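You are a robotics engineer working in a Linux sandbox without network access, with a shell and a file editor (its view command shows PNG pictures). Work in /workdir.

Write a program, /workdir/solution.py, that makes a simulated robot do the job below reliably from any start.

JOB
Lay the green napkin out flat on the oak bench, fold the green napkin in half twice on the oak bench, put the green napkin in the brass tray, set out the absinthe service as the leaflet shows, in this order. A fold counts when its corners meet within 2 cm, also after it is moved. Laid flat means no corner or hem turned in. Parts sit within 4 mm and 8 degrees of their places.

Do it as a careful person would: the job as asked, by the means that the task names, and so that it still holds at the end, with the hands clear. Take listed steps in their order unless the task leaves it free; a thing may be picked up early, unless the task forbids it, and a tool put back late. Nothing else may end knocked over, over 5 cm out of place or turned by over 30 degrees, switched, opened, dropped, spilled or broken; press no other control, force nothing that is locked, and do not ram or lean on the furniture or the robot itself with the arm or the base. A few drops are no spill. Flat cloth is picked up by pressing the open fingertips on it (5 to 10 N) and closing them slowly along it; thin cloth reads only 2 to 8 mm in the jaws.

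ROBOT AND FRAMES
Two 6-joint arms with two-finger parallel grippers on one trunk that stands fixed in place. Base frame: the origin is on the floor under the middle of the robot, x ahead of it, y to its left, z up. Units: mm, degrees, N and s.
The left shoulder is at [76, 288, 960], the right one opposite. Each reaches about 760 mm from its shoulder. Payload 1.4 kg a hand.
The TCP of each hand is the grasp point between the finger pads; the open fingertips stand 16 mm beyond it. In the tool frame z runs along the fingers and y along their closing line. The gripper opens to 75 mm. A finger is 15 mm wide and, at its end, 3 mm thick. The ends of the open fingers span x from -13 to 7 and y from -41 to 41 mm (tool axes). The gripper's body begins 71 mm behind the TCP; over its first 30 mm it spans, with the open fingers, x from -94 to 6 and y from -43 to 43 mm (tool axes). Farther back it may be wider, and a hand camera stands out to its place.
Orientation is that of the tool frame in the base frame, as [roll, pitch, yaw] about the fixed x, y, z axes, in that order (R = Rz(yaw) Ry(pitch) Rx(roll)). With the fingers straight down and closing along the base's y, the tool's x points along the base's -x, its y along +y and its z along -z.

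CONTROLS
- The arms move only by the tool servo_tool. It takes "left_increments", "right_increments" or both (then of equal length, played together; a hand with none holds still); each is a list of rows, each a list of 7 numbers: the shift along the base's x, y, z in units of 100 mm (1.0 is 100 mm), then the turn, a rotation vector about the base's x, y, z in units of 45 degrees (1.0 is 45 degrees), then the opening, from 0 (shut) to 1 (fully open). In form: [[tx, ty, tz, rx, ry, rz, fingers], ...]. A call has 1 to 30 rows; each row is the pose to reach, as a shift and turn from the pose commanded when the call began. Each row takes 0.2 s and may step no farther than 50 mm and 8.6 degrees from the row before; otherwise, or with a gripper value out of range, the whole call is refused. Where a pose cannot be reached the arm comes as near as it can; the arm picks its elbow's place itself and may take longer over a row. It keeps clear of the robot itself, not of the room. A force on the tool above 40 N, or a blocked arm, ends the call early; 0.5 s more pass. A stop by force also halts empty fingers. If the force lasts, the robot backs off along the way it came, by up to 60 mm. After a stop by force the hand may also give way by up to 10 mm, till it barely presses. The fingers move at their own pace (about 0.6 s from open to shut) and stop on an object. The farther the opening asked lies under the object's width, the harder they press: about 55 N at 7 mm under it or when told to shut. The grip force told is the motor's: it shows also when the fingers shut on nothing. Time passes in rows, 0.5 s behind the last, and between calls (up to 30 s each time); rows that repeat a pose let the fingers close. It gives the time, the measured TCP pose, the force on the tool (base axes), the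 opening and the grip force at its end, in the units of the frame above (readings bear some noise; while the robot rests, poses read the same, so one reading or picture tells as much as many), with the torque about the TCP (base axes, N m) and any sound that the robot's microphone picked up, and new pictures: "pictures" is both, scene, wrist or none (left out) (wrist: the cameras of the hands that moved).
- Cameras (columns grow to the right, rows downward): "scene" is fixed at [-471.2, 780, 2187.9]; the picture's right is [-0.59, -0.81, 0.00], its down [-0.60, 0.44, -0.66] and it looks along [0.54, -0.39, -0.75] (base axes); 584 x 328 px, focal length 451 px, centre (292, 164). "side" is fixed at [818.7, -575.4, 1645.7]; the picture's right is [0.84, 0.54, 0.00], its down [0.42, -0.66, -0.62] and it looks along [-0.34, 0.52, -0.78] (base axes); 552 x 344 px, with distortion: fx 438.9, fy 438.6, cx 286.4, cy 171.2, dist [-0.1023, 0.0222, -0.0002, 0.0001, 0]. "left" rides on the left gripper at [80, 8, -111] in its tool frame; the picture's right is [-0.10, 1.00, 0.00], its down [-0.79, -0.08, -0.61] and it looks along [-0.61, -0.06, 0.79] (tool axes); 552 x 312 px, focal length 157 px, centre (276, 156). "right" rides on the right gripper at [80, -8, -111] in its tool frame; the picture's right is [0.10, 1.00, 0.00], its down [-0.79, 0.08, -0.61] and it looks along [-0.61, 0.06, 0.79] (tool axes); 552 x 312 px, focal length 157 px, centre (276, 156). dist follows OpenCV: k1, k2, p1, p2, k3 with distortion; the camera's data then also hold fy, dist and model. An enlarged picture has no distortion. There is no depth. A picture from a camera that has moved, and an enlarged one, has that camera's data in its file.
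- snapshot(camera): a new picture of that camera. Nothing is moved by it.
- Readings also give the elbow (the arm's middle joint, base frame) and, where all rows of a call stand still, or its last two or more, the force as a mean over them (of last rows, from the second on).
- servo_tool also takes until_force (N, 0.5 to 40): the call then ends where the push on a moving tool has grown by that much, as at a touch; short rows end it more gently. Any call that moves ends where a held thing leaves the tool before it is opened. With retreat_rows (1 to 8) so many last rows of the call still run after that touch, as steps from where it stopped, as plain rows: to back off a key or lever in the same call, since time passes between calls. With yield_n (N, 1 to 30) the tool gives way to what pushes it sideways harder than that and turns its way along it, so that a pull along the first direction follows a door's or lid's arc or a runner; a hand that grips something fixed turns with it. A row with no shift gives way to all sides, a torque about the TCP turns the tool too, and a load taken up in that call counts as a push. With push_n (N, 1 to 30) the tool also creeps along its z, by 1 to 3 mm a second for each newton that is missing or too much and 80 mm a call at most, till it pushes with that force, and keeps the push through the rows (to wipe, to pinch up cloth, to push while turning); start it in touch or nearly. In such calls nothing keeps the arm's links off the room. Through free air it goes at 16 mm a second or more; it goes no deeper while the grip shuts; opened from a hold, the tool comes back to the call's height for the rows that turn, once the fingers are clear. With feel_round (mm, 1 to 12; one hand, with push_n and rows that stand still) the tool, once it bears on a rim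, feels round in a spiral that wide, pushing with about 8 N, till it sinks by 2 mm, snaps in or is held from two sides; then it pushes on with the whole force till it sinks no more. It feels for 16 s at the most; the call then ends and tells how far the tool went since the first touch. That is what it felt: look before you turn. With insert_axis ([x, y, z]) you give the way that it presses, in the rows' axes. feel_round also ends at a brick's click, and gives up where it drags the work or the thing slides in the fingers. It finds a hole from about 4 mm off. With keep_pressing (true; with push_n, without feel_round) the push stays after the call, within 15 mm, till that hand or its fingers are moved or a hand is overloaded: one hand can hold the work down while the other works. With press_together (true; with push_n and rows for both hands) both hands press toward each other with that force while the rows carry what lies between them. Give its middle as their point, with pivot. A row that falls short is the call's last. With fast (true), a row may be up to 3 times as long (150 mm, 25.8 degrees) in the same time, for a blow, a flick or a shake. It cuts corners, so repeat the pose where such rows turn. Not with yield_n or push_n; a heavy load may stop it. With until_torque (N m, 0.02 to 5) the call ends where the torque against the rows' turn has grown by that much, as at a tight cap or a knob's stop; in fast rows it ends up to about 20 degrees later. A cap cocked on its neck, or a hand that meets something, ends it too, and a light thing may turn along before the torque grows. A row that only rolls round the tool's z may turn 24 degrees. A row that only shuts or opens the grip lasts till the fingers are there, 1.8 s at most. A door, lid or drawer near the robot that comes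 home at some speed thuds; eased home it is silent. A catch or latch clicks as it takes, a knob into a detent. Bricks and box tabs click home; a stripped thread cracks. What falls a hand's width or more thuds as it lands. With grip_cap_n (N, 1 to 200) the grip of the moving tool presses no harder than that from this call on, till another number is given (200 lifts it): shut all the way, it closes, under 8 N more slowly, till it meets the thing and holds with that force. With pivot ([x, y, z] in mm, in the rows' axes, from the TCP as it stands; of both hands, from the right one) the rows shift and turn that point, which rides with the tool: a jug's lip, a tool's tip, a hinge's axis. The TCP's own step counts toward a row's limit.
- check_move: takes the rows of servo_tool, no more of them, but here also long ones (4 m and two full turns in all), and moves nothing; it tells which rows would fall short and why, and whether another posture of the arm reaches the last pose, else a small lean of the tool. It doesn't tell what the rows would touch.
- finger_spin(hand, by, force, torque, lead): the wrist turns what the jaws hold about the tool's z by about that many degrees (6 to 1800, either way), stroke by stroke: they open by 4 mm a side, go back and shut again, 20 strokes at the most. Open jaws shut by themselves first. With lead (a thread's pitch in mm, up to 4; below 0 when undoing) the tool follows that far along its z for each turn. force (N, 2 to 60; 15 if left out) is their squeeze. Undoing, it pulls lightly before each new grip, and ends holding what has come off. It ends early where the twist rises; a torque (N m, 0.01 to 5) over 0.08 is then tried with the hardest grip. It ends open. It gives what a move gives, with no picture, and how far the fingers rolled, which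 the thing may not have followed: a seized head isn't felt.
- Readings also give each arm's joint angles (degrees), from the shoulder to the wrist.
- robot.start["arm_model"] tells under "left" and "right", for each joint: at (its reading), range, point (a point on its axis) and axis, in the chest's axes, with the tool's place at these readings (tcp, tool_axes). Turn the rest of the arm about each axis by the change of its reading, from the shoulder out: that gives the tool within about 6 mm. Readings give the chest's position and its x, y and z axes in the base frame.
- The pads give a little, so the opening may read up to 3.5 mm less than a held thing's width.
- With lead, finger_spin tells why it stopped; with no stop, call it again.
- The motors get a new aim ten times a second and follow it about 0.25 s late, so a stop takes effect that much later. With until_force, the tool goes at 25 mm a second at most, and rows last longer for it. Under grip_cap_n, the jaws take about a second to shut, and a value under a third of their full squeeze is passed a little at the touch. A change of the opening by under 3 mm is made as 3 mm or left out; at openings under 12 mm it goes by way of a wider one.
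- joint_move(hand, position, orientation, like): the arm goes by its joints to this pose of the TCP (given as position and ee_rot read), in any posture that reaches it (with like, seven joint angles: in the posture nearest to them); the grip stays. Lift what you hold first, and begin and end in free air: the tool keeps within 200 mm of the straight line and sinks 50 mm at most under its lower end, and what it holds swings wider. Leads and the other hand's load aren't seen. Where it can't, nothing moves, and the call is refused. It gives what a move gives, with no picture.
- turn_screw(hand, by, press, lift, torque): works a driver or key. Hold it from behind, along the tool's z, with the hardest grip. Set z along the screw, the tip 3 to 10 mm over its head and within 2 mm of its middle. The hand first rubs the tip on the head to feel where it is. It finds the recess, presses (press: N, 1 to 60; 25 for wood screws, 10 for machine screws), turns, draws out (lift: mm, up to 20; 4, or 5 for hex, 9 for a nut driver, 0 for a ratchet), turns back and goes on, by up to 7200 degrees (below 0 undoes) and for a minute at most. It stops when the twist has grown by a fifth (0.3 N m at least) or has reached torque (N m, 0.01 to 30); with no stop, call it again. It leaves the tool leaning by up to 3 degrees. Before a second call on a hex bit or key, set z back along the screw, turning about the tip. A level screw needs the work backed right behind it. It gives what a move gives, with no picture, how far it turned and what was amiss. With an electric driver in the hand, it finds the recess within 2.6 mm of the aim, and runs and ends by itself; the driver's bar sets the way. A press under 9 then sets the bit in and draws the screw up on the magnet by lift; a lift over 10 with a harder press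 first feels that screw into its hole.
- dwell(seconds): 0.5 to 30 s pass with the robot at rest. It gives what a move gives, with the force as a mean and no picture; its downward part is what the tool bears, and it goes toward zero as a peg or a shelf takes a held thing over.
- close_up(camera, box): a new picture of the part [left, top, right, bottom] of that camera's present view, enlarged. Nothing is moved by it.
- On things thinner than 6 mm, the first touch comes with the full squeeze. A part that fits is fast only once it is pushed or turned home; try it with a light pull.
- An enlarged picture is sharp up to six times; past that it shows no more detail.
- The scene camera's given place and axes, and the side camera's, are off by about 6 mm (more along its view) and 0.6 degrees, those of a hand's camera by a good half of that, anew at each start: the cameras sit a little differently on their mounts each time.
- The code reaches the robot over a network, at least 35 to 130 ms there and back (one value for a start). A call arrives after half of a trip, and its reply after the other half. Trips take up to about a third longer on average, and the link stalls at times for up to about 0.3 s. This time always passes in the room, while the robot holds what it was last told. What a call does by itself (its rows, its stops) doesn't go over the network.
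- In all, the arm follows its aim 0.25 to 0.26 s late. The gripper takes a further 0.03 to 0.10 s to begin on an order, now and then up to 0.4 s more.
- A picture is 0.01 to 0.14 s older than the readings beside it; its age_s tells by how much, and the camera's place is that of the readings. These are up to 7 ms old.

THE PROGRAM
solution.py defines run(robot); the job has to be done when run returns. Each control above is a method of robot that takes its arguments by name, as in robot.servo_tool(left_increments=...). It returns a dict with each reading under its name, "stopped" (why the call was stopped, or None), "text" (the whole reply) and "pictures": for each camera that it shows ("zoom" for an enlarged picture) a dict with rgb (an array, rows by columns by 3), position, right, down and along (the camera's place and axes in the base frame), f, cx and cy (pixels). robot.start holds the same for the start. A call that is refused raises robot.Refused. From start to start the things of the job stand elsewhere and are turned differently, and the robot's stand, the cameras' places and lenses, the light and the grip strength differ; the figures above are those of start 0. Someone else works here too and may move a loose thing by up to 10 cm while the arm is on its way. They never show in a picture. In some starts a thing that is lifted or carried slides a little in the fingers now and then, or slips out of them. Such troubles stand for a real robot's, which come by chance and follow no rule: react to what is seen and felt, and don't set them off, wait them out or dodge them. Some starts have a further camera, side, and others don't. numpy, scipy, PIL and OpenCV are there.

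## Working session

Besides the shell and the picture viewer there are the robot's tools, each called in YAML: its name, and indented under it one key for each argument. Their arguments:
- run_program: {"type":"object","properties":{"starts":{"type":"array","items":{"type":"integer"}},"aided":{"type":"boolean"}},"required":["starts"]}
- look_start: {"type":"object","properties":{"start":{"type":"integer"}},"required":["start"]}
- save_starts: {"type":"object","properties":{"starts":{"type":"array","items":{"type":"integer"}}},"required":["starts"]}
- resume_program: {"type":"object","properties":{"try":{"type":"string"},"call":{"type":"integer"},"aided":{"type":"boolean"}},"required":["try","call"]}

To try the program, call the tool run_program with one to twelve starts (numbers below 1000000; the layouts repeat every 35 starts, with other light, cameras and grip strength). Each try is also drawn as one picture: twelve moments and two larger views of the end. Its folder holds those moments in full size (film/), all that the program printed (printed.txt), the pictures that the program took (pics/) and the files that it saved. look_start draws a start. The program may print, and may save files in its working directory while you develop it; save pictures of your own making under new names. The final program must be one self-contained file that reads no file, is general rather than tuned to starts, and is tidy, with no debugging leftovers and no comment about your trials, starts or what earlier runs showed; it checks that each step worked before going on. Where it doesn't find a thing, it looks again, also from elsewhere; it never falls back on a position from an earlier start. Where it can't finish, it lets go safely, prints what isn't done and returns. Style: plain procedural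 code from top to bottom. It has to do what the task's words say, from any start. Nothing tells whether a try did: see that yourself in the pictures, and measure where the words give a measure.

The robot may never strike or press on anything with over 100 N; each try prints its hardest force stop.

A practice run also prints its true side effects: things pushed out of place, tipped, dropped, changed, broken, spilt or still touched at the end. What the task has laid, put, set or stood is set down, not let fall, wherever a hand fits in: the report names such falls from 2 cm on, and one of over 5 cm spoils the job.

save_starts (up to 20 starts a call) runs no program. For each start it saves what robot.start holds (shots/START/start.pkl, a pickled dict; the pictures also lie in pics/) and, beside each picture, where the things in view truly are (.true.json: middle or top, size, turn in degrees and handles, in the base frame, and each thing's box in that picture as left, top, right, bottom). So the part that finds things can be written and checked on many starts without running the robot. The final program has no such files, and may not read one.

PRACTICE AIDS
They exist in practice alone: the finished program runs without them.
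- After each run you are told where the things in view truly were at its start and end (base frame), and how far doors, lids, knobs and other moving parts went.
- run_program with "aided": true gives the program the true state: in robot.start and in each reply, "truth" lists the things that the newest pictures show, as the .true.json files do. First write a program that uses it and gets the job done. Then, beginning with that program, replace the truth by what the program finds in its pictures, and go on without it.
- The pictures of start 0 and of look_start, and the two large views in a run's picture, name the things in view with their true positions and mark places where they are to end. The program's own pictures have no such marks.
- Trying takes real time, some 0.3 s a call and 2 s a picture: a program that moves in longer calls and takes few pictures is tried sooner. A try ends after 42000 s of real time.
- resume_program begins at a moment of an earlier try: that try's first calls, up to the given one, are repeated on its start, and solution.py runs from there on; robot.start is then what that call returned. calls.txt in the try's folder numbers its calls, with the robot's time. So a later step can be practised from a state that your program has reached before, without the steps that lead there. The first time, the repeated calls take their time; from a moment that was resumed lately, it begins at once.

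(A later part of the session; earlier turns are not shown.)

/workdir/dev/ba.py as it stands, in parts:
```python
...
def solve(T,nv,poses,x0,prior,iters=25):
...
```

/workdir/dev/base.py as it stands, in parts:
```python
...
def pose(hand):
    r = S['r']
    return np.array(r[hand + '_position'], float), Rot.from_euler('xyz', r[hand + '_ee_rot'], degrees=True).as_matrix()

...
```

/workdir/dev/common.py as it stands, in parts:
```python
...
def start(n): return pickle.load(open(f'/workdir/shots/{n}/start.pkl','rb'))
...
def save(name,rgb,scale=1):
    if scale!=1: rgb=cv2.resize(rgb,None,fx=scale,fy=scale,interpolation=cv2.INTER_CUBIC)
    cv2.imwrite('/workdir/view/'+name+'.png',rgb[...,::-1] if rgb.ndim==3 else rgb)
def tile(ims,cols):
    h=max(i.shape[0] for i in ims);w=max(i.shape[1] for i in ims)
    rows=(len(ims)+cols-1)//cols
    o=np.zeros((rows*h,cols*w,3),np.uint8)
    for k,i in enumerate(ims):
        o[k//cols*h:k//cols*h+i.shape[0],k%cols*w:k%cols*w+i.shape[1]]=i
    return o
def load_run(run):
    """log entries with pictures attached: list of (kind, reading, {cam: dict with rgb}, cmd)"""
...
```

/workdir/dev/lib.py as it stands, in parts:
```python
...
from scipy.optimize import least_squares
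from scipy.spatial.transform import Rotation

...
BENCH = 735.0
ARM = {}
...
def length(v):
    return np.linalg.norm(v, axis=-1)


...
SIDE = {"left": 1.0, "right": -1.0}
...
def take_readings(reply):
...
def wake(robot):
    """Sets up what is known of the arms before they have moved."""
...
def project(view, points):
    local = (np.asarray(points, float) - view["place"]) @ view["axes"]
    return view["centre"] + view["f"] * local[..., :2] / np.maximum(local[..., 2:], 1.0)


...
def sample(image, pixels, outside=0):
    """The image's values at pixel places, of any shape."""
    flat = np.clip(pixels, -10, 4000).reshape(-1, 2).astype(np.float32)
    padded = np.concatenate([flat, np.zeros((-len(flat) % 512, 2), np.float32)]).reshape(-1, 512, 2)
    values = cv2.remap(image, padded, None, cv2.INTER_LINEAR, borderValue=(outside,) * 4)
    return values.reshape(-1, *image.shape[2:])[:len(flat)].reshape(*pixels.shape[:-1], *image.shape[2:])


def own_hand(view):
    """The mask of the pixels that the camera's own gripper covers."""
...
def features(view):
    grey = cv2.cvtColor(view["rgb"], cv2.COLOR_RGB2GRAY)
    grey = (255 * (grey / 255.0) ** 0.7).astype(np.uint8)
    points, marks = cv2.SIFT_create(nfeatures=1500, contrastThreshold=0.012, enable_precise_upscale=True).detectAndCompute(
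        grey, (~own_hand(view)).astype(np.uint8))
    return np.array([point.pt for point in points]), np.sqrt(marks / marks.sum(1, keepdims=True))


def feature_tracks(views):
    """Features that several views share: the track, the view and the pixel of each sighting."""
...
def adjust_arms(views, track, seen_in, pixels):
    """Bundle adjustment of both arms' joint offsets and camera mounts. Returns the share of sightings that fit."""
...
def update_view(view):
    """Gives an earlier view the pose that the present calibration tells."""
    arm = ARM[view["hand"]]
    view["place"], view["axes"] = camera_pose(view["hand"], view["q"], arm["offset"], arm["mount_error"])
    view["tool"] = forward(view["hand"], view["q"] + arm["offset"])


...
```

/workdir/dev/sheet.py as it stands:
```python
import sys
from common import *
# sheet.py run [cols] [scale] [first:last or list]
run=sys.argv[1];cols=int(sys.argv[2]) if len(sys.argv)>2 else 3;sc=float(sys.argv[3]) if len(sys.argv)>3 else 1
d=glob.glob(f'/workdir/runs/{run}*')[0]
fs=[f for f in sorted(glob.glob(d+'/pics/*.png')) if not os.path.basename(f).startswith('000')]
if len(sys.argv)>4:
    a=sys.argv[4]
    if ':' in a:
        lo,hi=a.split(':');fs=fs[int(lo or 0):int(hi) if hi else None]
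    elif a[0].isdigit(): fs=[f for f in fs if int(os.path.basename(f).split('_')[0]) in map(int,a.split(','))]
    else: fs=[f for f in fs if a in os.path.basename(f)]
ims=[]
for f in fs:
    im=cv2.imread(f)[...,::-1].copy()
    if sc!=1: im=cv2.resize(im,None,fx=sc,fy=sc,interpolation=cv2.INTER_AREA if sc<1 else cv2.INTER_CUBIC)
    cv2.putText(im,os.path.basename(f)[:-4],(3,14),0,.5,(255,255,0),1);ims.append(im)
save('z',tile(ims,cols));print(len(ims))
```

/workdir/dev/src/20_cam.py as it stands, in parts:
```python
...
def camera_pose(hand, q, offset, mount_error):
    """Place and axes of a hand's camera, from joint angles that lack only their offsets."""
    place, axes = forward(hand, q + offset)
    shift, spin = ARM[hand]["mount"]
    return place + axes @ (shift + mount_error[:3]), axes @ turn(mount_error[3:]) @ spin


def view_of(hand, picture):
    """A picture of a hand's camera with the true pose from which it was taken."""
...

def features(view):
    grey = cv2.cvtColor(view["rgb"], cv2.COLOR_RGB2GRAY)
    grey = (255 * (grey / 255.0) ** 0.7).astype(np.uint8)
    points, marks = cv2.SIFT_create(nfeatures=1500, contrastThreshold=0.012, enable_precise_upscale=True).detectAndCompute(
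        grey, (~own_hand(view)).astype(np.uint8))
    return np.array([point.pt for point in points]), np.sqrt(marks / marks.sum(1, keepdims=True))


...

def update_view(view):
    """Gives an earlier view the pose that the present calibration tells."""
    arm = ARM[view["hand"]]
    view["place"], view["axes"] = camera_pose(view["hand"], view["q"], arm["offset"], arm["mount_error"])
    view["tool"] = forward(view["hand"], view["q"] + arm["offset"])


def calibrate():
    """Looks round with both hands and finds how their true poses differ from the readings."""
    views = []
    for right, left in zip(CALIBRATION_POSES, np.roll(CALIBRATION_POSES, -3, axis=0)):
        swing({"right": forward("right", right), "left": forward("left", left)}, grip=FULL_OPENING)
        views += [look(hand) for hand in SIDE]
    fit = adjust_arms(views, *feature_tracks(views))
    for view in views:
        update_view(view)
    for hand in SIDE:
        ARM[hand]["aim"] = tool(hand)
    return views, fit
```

```bash
cd /workdir/dev; head -n 16 ../runs/009_start0/printed.txt | cut -c1-110; python3 sheet.py 009 2 1 18:22
```

```text
fit 0.7180451127819549 cpu 29.098872992
left [ 0.35 -0.05 -1.49  2.41 -0.44 -5.91] [-0.92  3.11 -1.1   0.79  0.02  0.02]
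right [ 1.07  0.18  1.02 -2.7   2.97 -1.74] [ 2.28 -2.22 -7.52 -0.42 -0.03  0.02]
== mark calibrated call 27 t=21.7
 #28 t=52.7 left p=[328.1 101.9 897.9] miss=[-1.9  1.9 -2.1] r=2.9 F=[1.4, -0.7, 0.5] open=75.0 gf=0.0
 #29 t=54.1 left p=[320.6 106.4 796.3] miss=[-9.4  6.4 -3.7] r=2.4 F=[-0.4, -0.8, -0.7] open=75.0 gf=0.1
 settled #34 t=58.0 left p=[328.8 100.1 799.3] miss=[-1.2  0.1 -0.7] r=0.2 F=[-0.4, -0.1, 1.4] open=75.0 gf=0.
 #35 t=58.7 left p=[332.5 105.7 788.3] miss=[-2.5  1.7 -1.7] r=0.9 F=[-1.8, 1.1, 0.0] open=75.0 gf=0.0
 settled #40 t=62.5 left p=[335.1 105.1 789.6] miss=[ 0.1  1.1 -0.4] r=0.3 F=[0.0, 0.7, -1.7] open=75.0 gf=0.1
 #41 t=63.3 left p=[326.1 110.8 780.9] miss=[-3.9  0.8  0.9] r=0.9 F=[1.4, -0.6, -1.1] open=75.0 gf=0.2
 settled #46 t=67.0 left p=[329.6 109.9 779. ] miss=[-0.4 -0.1 -1. ] r=0.3 F=[0.2, 1.2, 0.7] open=75.0 gf=0.1
 #47 t=67.8 left p=[328.6 111.9 767.8] miss=[-1.4  1.9 -2.2] r=0.8 F=[-0.1, -0.8, 1.1] open=75.0 gf=0.0
 settled #52 t=71.7 left p=[329.1 111.2 769.1] miss=[-0.9  1.2 -0.9] r=0.5 F=[1.8, -0.5, 0.1] open=75.0 gf=0.1
 #54 t=73.6 left p=[329.1 110.9 765.5] miss=[-0.9  0.9 -0.5] r=0.3 F=[-2.4, 1.5, 1.0] open=30.1 gf=0.0
 #55 t=74.4 left p=[328.4 110.4 762.1] miss=[-1.6  0.4  0.1] r=0.5 F=[0.1, -0.4, 0.4] open=30.1 gf=0.1
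 #56 t=75.1 left p=[328.8 110.5 757.3] miss=[-1.2  0.5 -0.7] r=0.4 F=[-0.2, 0.1, 0.6] open=30.1 gf=0.0
4
```

View /workdir/view/z.png

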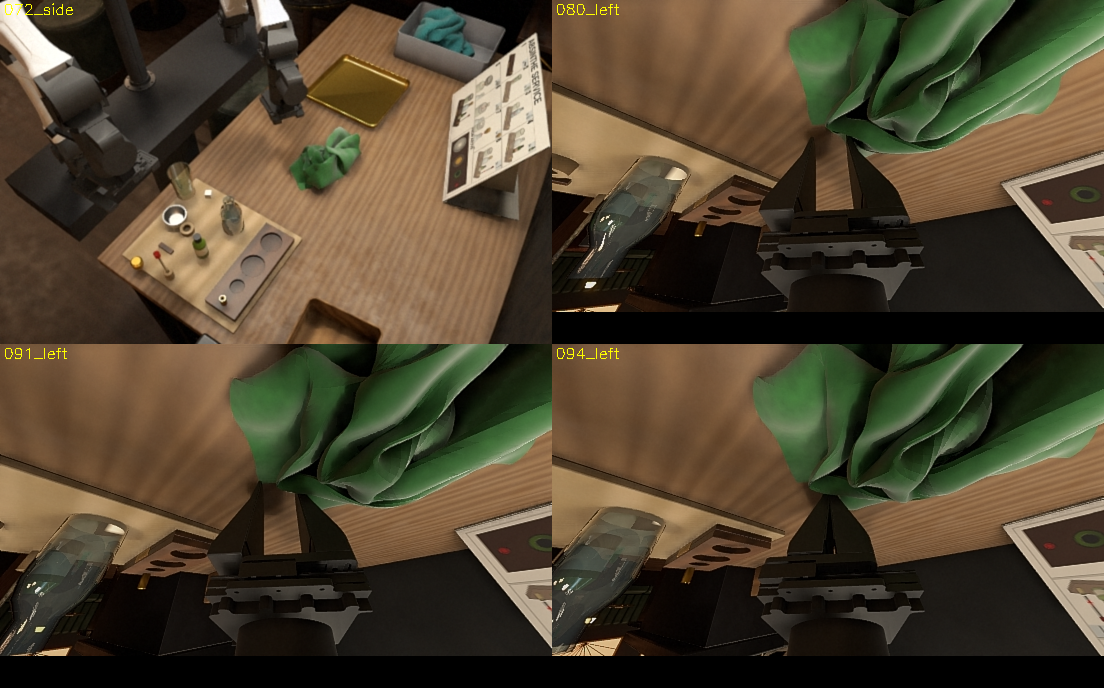

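```bash
cd /workdir/dev; cat >> common.py <<'E'
def load(run):
    """new style log: returns dict(log, views (with rgb), arm, states, dir)"""
    d=glob.glob(f'/workdir/runs/{run}')[0]
    L=pickle.load(open(d+'/log.pkl','rb'));L['dir']=d
    js=[(f,json.load(open(f))) for f in sorted(glob.glob(d+'/pics/*.json')) if not os.path.basename(f).startswith('000')]
    used=set()
    for v in L['views']:
        c=v['raw']
        for f,j in js:
            if f not in used and np.allclose(j['position'],c['position'],atol=.051) and abs(j['cx']-c['cx'])<.06 and abs(j['f']-c['f'])<.06:
                used.add(f);v['rgb']=cv2.imread(f[:-5]+'.png')[...,::-1].copy();v['file']=os.path.basename(f)[:-5];break
    return L
E
cat > t1.py <<'E'
from common import *
from lib import *
import time
np.set_printoptions(precision=2,suppress=True,linewidth=150)
L=load('009_start0');ARM.update(L['arm'])
views=L['views'][:18]
for l in L['log'][1:10]: print(l[0],l[2].get('t'),l[2].get('right_position'),[c['position'] for c in l[3].values()],[c['age_s'] for c in l[3].values()])
t=time.time();F=[features(v) for v in views];print(time.time()-t,[len(f[0]) for f in F])
t=time.time();tr=feature_tracks(views);print(time.time()-t,tr[0].max(),np.bincount(tr[1]))
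t=time.time();print(adjust_arms(views,*tr),time.time()-t)
for h in SIDE: print(h,ARM[h]['offset'],ARM[h]['mount_error'])
ims=[]
for k,v in enumerate(views):
    im=v['rgb'].copy()
    for u in tr[2][tr[1]==k]:cv2.circle(im,tuple(u.round().astype(int)),2,(0,255,255),-1)
    ims.append(im)
save('z',tile(ims,4),.75)
E
OMP_NUM_THREADS=1 python3 t1.py
```

```text
servo_tool 1.8 [293.0, -256.4, 1001.0] [] []
snapshot None None [array([ 372.7,  183.7, 1057.9])] [0.09]
snapshot None None [array([ 213. , -279.4, 1108.9])] [0.102]
servo_tool 4.9 [435.8, -380.5, 971.3] [] []
snapshot None None [array([ 248.3,   64.7, 1010.6])] [0.074]
snapshot None None [array([ 352. , -463.9, 1037.9])] [0.095]
servo_tool 6.8 [565.2, -324.0, 946.7] [] []
snapshot None None [array([ 164.6,  198.4, 1045.1])] [0.093]
snapshot None None [array([ 535. , -413.7, 1045.1])] [0.081]
0.9936642646789551 [883, 1074, 801, 1114, 863, 1044, 992, 1077, 630, 1176, 1191, 1036, 904, 1096, 893, 1189, 878, 1073]
28.915509939193726 212 [63 12 45  4 47  0 53 17 40 82 31 83 35 90 46 60 37 53]
0.7180451127819549 0.28664255142211914
left [ 0.35 -0.05 -1.49  2.41 -0.44 -5.91] [-0.92  3.11 -1.1   0.79  0.02  0.02]
right [ 1.07  0.18  1.02 -2.7   2.97 -1.74] [ 2.28 -2.22 -7.52 -0.42 -0.03  0.02]
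```

View /workdir/view/z.png

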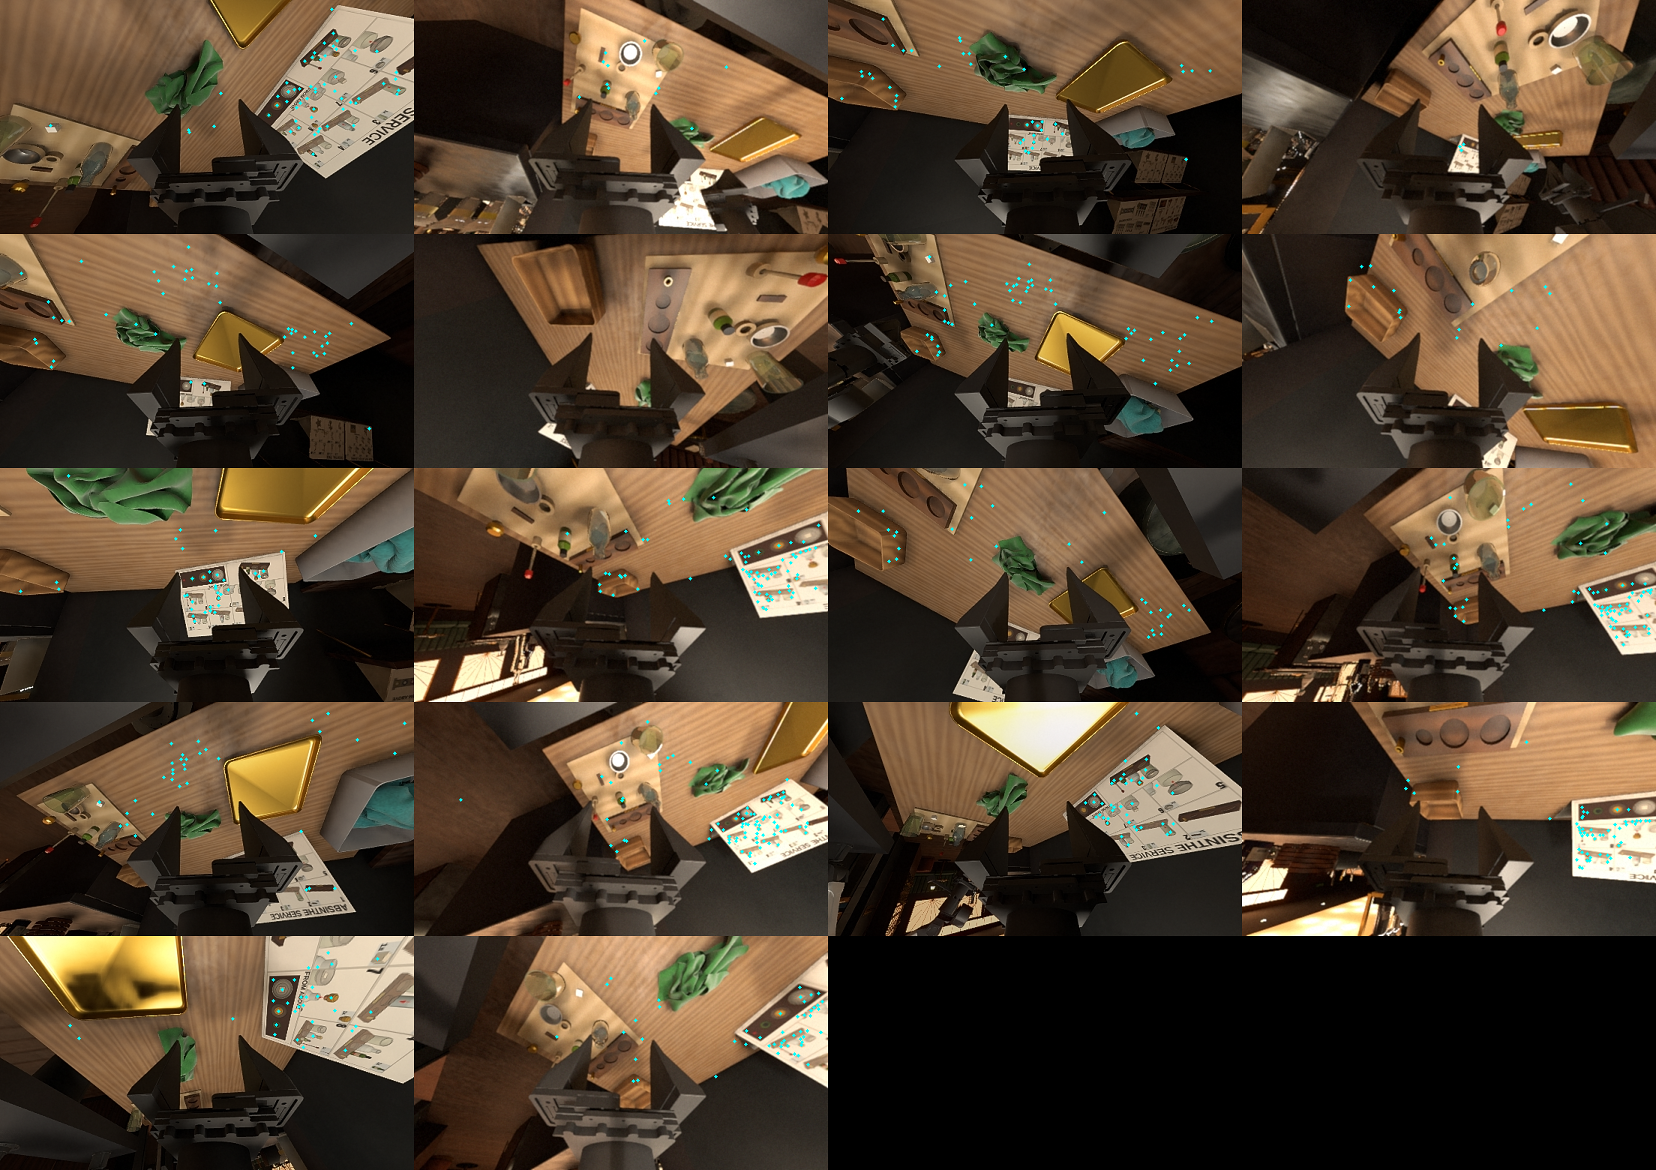

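```bash
cd /workdir/dev; cat > t1.py <<'E'
from common import *
from lib import *
L=load('009_start0');ARM.update(L['arm'])
views=L['views'][:18]
gx,gy=np.meshgrid(np.arange(150,1000,2.),np.arange(-450,850,2.),indexing='ij')
P=np.stack([gx,gy,gx*0+735],-1)
ims=[]
for v in [views[k] for k in (1,2,4,7,12,13)]:
    update_view(v)
    uv=project(v,P)
    g=np.log(sample(v['rgb'].astype(np.float32),uv).sum(2)+20)
    ok=sample((~own_hand(v)).astype(np.float32),uv)>.99
    h=cv2.GaussianBlur(g,(0,0),1)-cv2.GaussianBlur(g,(0,0),6)
    im=np.clip(128+h*1500,0,255)*ok
    ims.append(np.dstack([im]*3).astype(np.uint8)[::-1,::-1])
save('z',tile(ims,3),.9)
E
python3 t1.py
```

```text
(no output)
```

View /workdir/view/z.png

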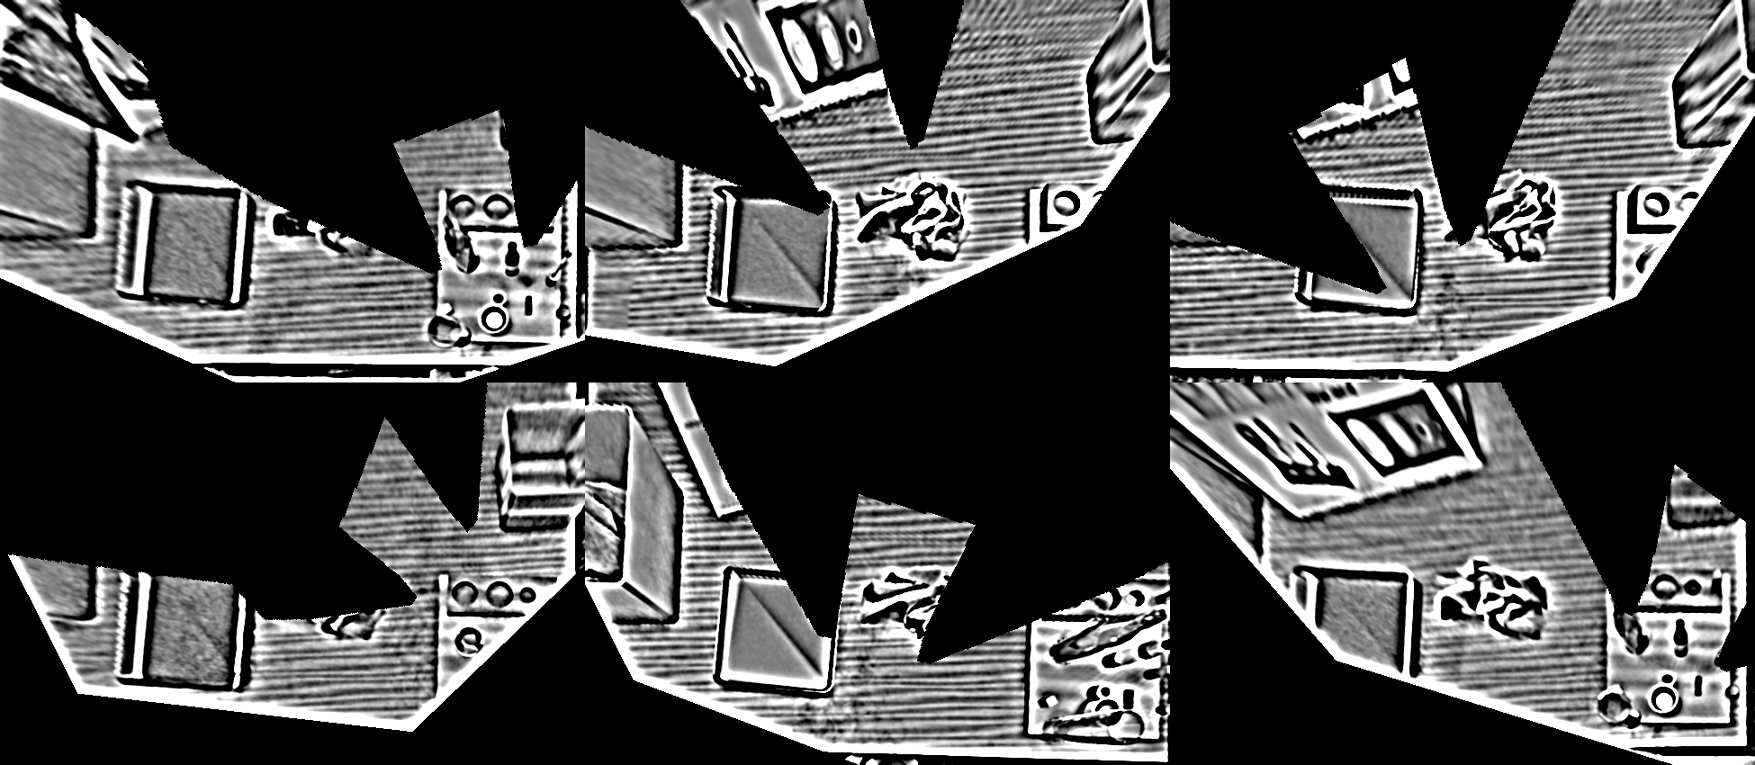

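```bash
cd /workdir/dev; python3 - <<'E'
s=open('src/20_cam.py').read()
a=s.index('def features(view):');b=s.index('def update_view(view):')
new='''def level_grid(low, high, cell, z):
    """Points of a level, indexed [x, y]."""
    x, y = np.meshgrid(np.arange(low[0], high[0], cell), np.arange(low[1], high[1], cell), indexing="ij")
    return np.stack([x, y, np.full_like(x, z)], -1)


def seen(view, points):
    """Which of these points lie in the picture, and not behind the hand."""
    if "clear" not in view:
        view["clear"] = (~own_hand(view)).astype(np.uint8) * 255
    return (sample(view["clear"], project(view, points)) > 250) & ((points - view["place"]) @ view["axes"][:, 2] > 10)


def blur(image, sigma, weight=None):
    if weight is None:
        return cv2.GaussianBlur(image.astype(np.float32), (0, 0), sigma)
    total = np.maximum(blur(weight, sigma), 1e-4)
    if image.ndim == 3:
        weight, total = weight[..., None], total[..., None]
    return blur(image * weight, sigma) / total


def grain(view, grid):
    """The bench as seen from straight above with only its fine pattern left, and where that holds."""
    colour = sample(view["rgb"].astype(np.float32), project(view, grid))
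    valid = seen(view, grid) & (length(grid - view["place"]) < 2.6 * (view["place"][2] - BENCH))
    light = np.log(colour.sum(2) + 30)
    fine = blur(light, 0.9, valid) - blur(light, 6, valid)
    return fine / np.sqrt(blur(fine ** 2, 8, valid) + 0.006 ** 2) * valid, ndimage.binary_erosion(valid, iterations=5)


def match_features(views, grid):
    """Points that two views share, found from far off: the views' numbers and the points in each."""
    sift, found, pairs = cv2.SIFT_create(nfeatures=1500, contrastThreshold=0.03, edgeThreshold=20), [], []
    for view in views:
        fine, valid = grain(view, grid)
        image = np.clip(128 + 45 * fine, 0, 255).astype(np.uint8)
        points = list({point.pt: point for point in sift.detect(image, valid.astype(np.uint8)) if point.size > 3}.values())
        for point in points:
            point.angle = 0
        points, marks = sift.compute(image, points)
        found.append((sample(grid.astype(np.float32), np.array([point.pt for point in points])), np.sqrt(marks / marks.sum(1, keepdims=True)))
                     if len(points) > 1 else None)
    for i, j in zip(*np.triu_indices(len(views), 1)):
        if found[i] is None or found[j] is None:
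            continue
        likeness = found[i][1] @ found[j][1].T * (cdist(found[i][0], found[j][0]) < 110)
        best = likeness.argmax(1)
        second, top = np.partition(likeness, -2, axis=1)[:, -2:].T
        good = (1 - top < 0.7 * (1 - second)) & (top > 0.85) & (likeness.argmax(0)[best] == np.arange(len(best)))
        one, other = found[i][0][good], found[j][0][best[good]]
        if len(one) >= 10:
            _, agree = cv2.estimateAffine2D(one[:, :2].copy(), other[:, :2].copy(), ransacReprojThreshold=5)
            if agree is not None and agree.sum() >= 8:
                pairs += [(i, j, *a, *b) for a, b in zip(one[agree[:, 0] > 0], other[agree[:, 0] > 0])]
    return np.array(pairs).reshape(-1, 8)


def fit_arms(views, pairs, weights, noise):
    """Fits the joint offsets and camera mounts so that paired points fall together on the bench."""
    numbers = pairs[:, :2].astype(int).T
    places, axes = (np.array([view[key] for view in views]) for key in ("place", "axes"))
    sights = [np.einsum("nji,nj->ni", axes[k], points - places[k]) for k, points in zip(numbers, (pairs[:, 2:5], pairs[:, 5:]))]
    q, which = np.array([view["q"] for view in views]), (np.array([list(SIDE).index(view["hand"]) for view in views]), np.arange(len(views)))
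    spread = np.tile([1.0] * 3 + [2.0] * 3 + [2.5] * 3 + [0.25] * 3, 2)

    def misses(x):
        poses = [camera_pose(hand, q, part[:6], part[6:]) for hand, part in zip(SIDE, x.reshape(2, 12))]
        places, axes = (np.array([pose[k] for pose in poses])[which] for k in (0, 1))
        ends = []
        for k, sight in zip(numbers, sights):
            ray = np.einsum("nij,nj->ni", axes[k], sight)
            ends.append(places[k, :2] + ray[:, :2] * (BENCH - places[k, 2:]) / ray[:, 2:])
        return np.einsum("nij,nj->ni", weights, ends[0] - ends[1])

    x = np.concatenate([np.r_[ARM[hand]["offset"], ARM[hand]["mount_error"]] for hand in SIDE])
    for scale in noise:
        miss = misses(x)
        trust = scale / (scale ** 2 + (miss ** 2).sum(1))[:, None] * min(1, (400 / len(miss)) ** 0.5)
        slope = np.stack([((misses(x + step) - miss) * trust).ravel() / 0.01 for step in 0.01 * np.eye(24)], 1)
        x = x - np.linalg.solve(slope.T @ slope + np.diag(spread ** -2), slope.T @ (miss * trust).ravel() + x / spread ** 2)
    for hand, part in zip(SIDE, x.reshape(2, 12)):
        ARM[hand]["offset"], ARM[hand]["mount_error"] = part[:6], part[6:]
    for view in views:
        update_view(view)
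    return length(misses(x))


def match_grain(views, grid, size=25):
    """Small shifts between the views' bench patterns, patch by patch, with how sure each is in x and y."""
    def patches(image):
        rows, columns = (n // size for n in image.shape)
        return image[:rows * size, :columns * size].reshape(rows, size, columns, size).transpose(0, 2, 1, 3).reshape(rows * columns, -1)

    cell, middles = grid[1, 0, 0] - grid[0, 0, 0], np.stack([patches(grid[..., k]).mean(1) for k in range(3)], 1)
    found, pairs, weights = [], [], []
    for view in views:
        fine, valid = grain(view, grid)
        parts = np.stack([patches(part) for part in (fine, *np.gradient(fine, cell))], 1)
        found.append((parts / np.maximum(parts[:, :1].std(2, keepdims=True), 0.1), patches(valid).all(1)))
    for i, j in zip(*np.triu_indices(len(views), 1)):
        both = np.nonzero(found[i][1] & found[j][1])[0]
        one, other = found[i][0][both], found[j][0][both]
        slope, change = (one[:, 1:] + other[:, 1:]) / 2, one[:, 0] - other[:, 0]
        shared = one[:, 1:] @ other[:, 1:].transpose(0, 2, 1)
        strength, axes = np.linalg.eigh(shared + shared.transpose(0, 2, 1))
        strength = np.maximum(strength / 2, 1e-3)
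        shift = np.einsum("nij,nj->ni", axes, np.einsum("nji,njk,nk->ni", axes, slope, change) / (strength + 0.3))
        left_over = (change - np.einsum("ni,nik->nk", shift, slope)).var(1)
        good = (left_over < 0.5) & (length(shift) < 6)
        pairs.append(np.c_[np.tile([i, j], (len(both), 1)), middles[both], middles[both] + np.c_[shift, 0 * both]][good])
        weights.append((np.sqrt(strength / (strength + 20 * left_over[:, None] + 4))[:, :, None] * axes.transpose(0, 2, 1))[good])
    return np.concatenate(pairs), np.concatenate(weights)


def fit_calibration(views):
    """Returns the number of bench patches on which the views agree within a millimetre."""
    grid = level_grid((130, -520), (950, 760), 2.0, BENCH)
    for noise in ([30, 20, 12, 8, 5, 3, 3], [5, 3, 2, 2]):
        pairs = match_features(views, grid)
        if len(pairs) < 40:
            return 0
        fit_arms(views, pairs, np.tile(np.eye(2), (len(pairs), 1, 1)), noise)
    for noise in (2.0, 1.4, 1.0):
        misses = fit_arms(views, *match_grain(views, grid), [noise] * 3)
    return (misses < 1).sum()


'''
open('src/20_cam.py','w').write(s[:a]+new+s[b:].replace('adjust_arms(views, *feature_tracks(views))','fit_calibration(views)'))
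s=open('src/00_head.py').read().replace('from scipy.spatial.transform','from scipy.spatial.distance import cdist\nfrom scipy.spatial.transform');open('src/00_head.py','w').write(s)
E
cat src/*.py > lib.py; cat > t1.py <<'E'
from common import *
from lib import *
import lib,time
np.set_printoptions(precision=2,suppress=True,linewidth=150)
fa=lib.fit_arms
def f2(views,pairs,w,noise):
    m=fa(views,pairs,w,noise);print(len(pairs),np.percentile(m,[50,80]),f'{time.time()-t:.1f}s',*[np.r_[ARM[h]['offset'],ARM[h]['mount_error']] for h in HS]);return m
lib.fit_arms=f2
def reset(views):
    for h in SIDE: ARM[h]['offset']=np.zeros(6);ARM[h]['mount_error']=np.zeros(6)
    for v in views:update_view(v)
L=load('009_start0');ARM.update(L['arm'])
views=L['views'][:18];reset(views);HS=SIDE
t=time.time();print(fit_calibration(views))
HS=['right']
class R: start=start(0)
wake(R);views=[]
for k,r,cs,cmd in load_run('007_start0')[1:]:
    take_readings(r)
    if 'right' in cs:views.append(view_of('right',cs['right']))
for sub in (views[:12],views[12:24],views[24:]):
    reset(sub);t=time.time();print(fit_calibration(sub))
E
OMP_NUM_THREADS=1 python3 t1.py
```

```text
2735 [ 4.36 10.35] 5.5s [-0.75 -0.29 -0.19  0.98 -0.09 -5.55 -1.51 -1.77 -0.48  0.26 -0.14  0.12] [ 1.5  -0.32 -0.14 -1.23  2.85 -1.77 -0.42  1.66 -2.26 -0.13 -0.05 -0.06]
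4496 [ 4.97 10.9 ] 10.7s [-0.75 -0.06 -0.31  1.04 -0.02 -5.54 -1.41 -1.5  -0.49  0.29 -0.21  0.12] [ 1.98 -0.46 -0.03 -1.26  2.85 -1.84 -0.36  1.65 -2.77 -0.16 -0.05 -0.06]
1711 [1.03 2.12] 12.0s [-0.78  0.15 -0.49  1.03  0.05 -5.65 -1.99 -0.63 -0.01  0.38 -0.21  0.1 ] [ 1.99 -0.54  0.08 -1.38  2.77 -1.84 -0.52  2.33 -2.59 -0.15  0.04 -0.08]
1778 [0.93 2.02] 13.3s [-0.75  0.22 -0.59  1.1   0.07 -5.66 -1.9  -0.49  0.12  0.39 -0.22  0.1 ] [ 1.97 -0.45  0.03 -1.37  2.75 -1.87 -0.82  2.13 -2.96 -0.19  0.11 -0.07]
1764 [0.9  1.96] 14.5s [-0.72  0.25 -0.65  1.15  0.07 -5.65 -1.74 -0.51  0.21  0.39 -0.23  0.1 ] [ 1.96 -0.43  0.01 -1.34  2.73 -1.89 -0.88  1.99 -3.04 -0.22  0.12 -0.07]
964
2985 [4.34 7.93] 3.1s [-0.    0.09 -0.23 -1.03  3.15 -1.19 -0.16 -0.23 -1.8  -0.02  0.06 -0.01]
3286 [4.45 7.91] 6.1s [-0.    0.02 -0.41 -0.78  3.19 -1.15  0.12 -0.54 -2.31 -0.01  0.03 -0.01]
1000 [1.27 2.32] 7.0s [ 0.09 -0.06 -0.48 -0.65  3.15 -1.3  -0.39 -0.82 -2.69  0.02  0.06 -0.  ]
1020 [1.17 2.23] 7.8s [ 0.15 -0.13 -0.62 -0.51  3.14 -1.37  0.11 -1.15 -2.86  0.    0.02  0.  ]
1003 [1.09 2.03] 8.6s [ 0.18 -0.17 -0.8  -0.34  3.14 -1.39  0.9  -1.34 -2.64 -0.02 -0.05  0.01]
450
1890 [3.58 6.51] 2.8s [-0.    0.55 -0.87 -0.75  3.19 -1.66  2.1  -2.17  0.43  0.01 -0.11  0.02]
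2068 [3.65 6.87] 5.6s [-0.    0.76 -1.02 -0.67  3.26 -1.6   1.98 -2.32  0.47 -0.   -0.12  0.02]
709 [1.37 2.49] 6.4s [-0.01  0.76 -0.99 -0.72  3.31 -1.56  2.27 -2.36  0.59 -0.   -0.16  0.02]
712 [1.38 2.52] 7.2s [-0.04  0.83 -1.02 -0.74  3.34 -1.55  2.22 -2.45  0.61 -0.   -0.17  0.03]
712 [1.36 2.53] 8.0s [-0.06  0.94 -1.09 -0.71  3.36 -1.54  2.01 -2.6   0.59 -0.01 -0.17  0.03]
269
2026 [3.24 5.8 ] 3.1s [ 0.    0.68  0.63 -2.05  2.81 -1.65  0.   -1.59  0.2  -0.04 -0.27  0.01]
2232 [3.21 5.7 ] 6.1s [ 0.    0.74  0.5  -2.    2.78 -1.68  0.28 -1.51 -0.16 -0.03 -0.29  0.01]
1007 [1.35 2.31] 6.9s [-0.05  0.79  0.62 -2.11  2.78 -1.78  0.5  -1.12 -0.08  0.04 -0.32 -0.  ]
975 [1.31 2.26] 7.8s [ 0.    0.77  0.78 -2.23  2.77 -1.82  0.69 -0.9  -0.33  0.08 -0.35 -0.01]
963 [1.29 2.24] 8.6s [-0.02  0.72  0.89 -2.31  2.75 -1.84  0.82 -0.74 -0.5   0.1  -0.37 -0.01]
352
```

```bash
cd /workdir/dev; cat > t1.py <<'E'
from common import *
from lib import *
import lib,time
np.set_printoptions(precision=2,suppress=True,linewidth=150)
class R: start=start(0)
wake(R);views=[]
for k,r,cs,cmd in load_run('007_start0')[1:]:
    take_readings(r)
    if 'right' in cs:views.append(view_of('right',cs['right']))
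ARM['right']['offset']=np.array([1.5,.37,-.9,-.54,2.86,-1.6]);ARM['right']['mount_error']=np.array([1.1,-.4,-1.06,.13,-.17,-.03])
for v in views:update_view(v)
grid=level_grid((130,-520),(950,760),2.0,BENCH)
G=[grain(v,grid) for v in views]
m=sum(g*v for g,v in G)/np.maximum(sum(v*1 for g,v in G),1)
col=sum(sample(v['rgb'].astype(np.float32),project(v,grid))*g[1][...,None] for v,g in zip(views,G))/np.maximum(sum(v*1 for g,v in G),1)[...,None]
f=lambda a:np.dstack([np.clip(128+60*a,0,255).astype(np.uint8)]*3)
pairs,w=match_grain(views,grid)
im=f(m).copy()
for p in np.unique(pairs[:,2:4],axis=0):
    k=(pairs[:,2:4]==p).all(1);e=np.abs(pairs[k,5:7]-p).mean(0)
    cv2.putText(im,f'{e[0]*10:.0f}',(int((p[1]+520)/2)-8,int((p[0]-130)/2)),0,.35,(255,255,0));cv2.putText(im,f'{k.sum()}',(int((p[1]+520)/2)-8,int((p[0]-130)/2)+10),0,.3,(0,255,255))
save('z',tile([im,col.astype(np.uint8),f(G[0][0]),f(G[3][0])],2),1.2)
E
OMP_NUM_THREADS=1 python3 t1.py
```

```text
(no output)
```

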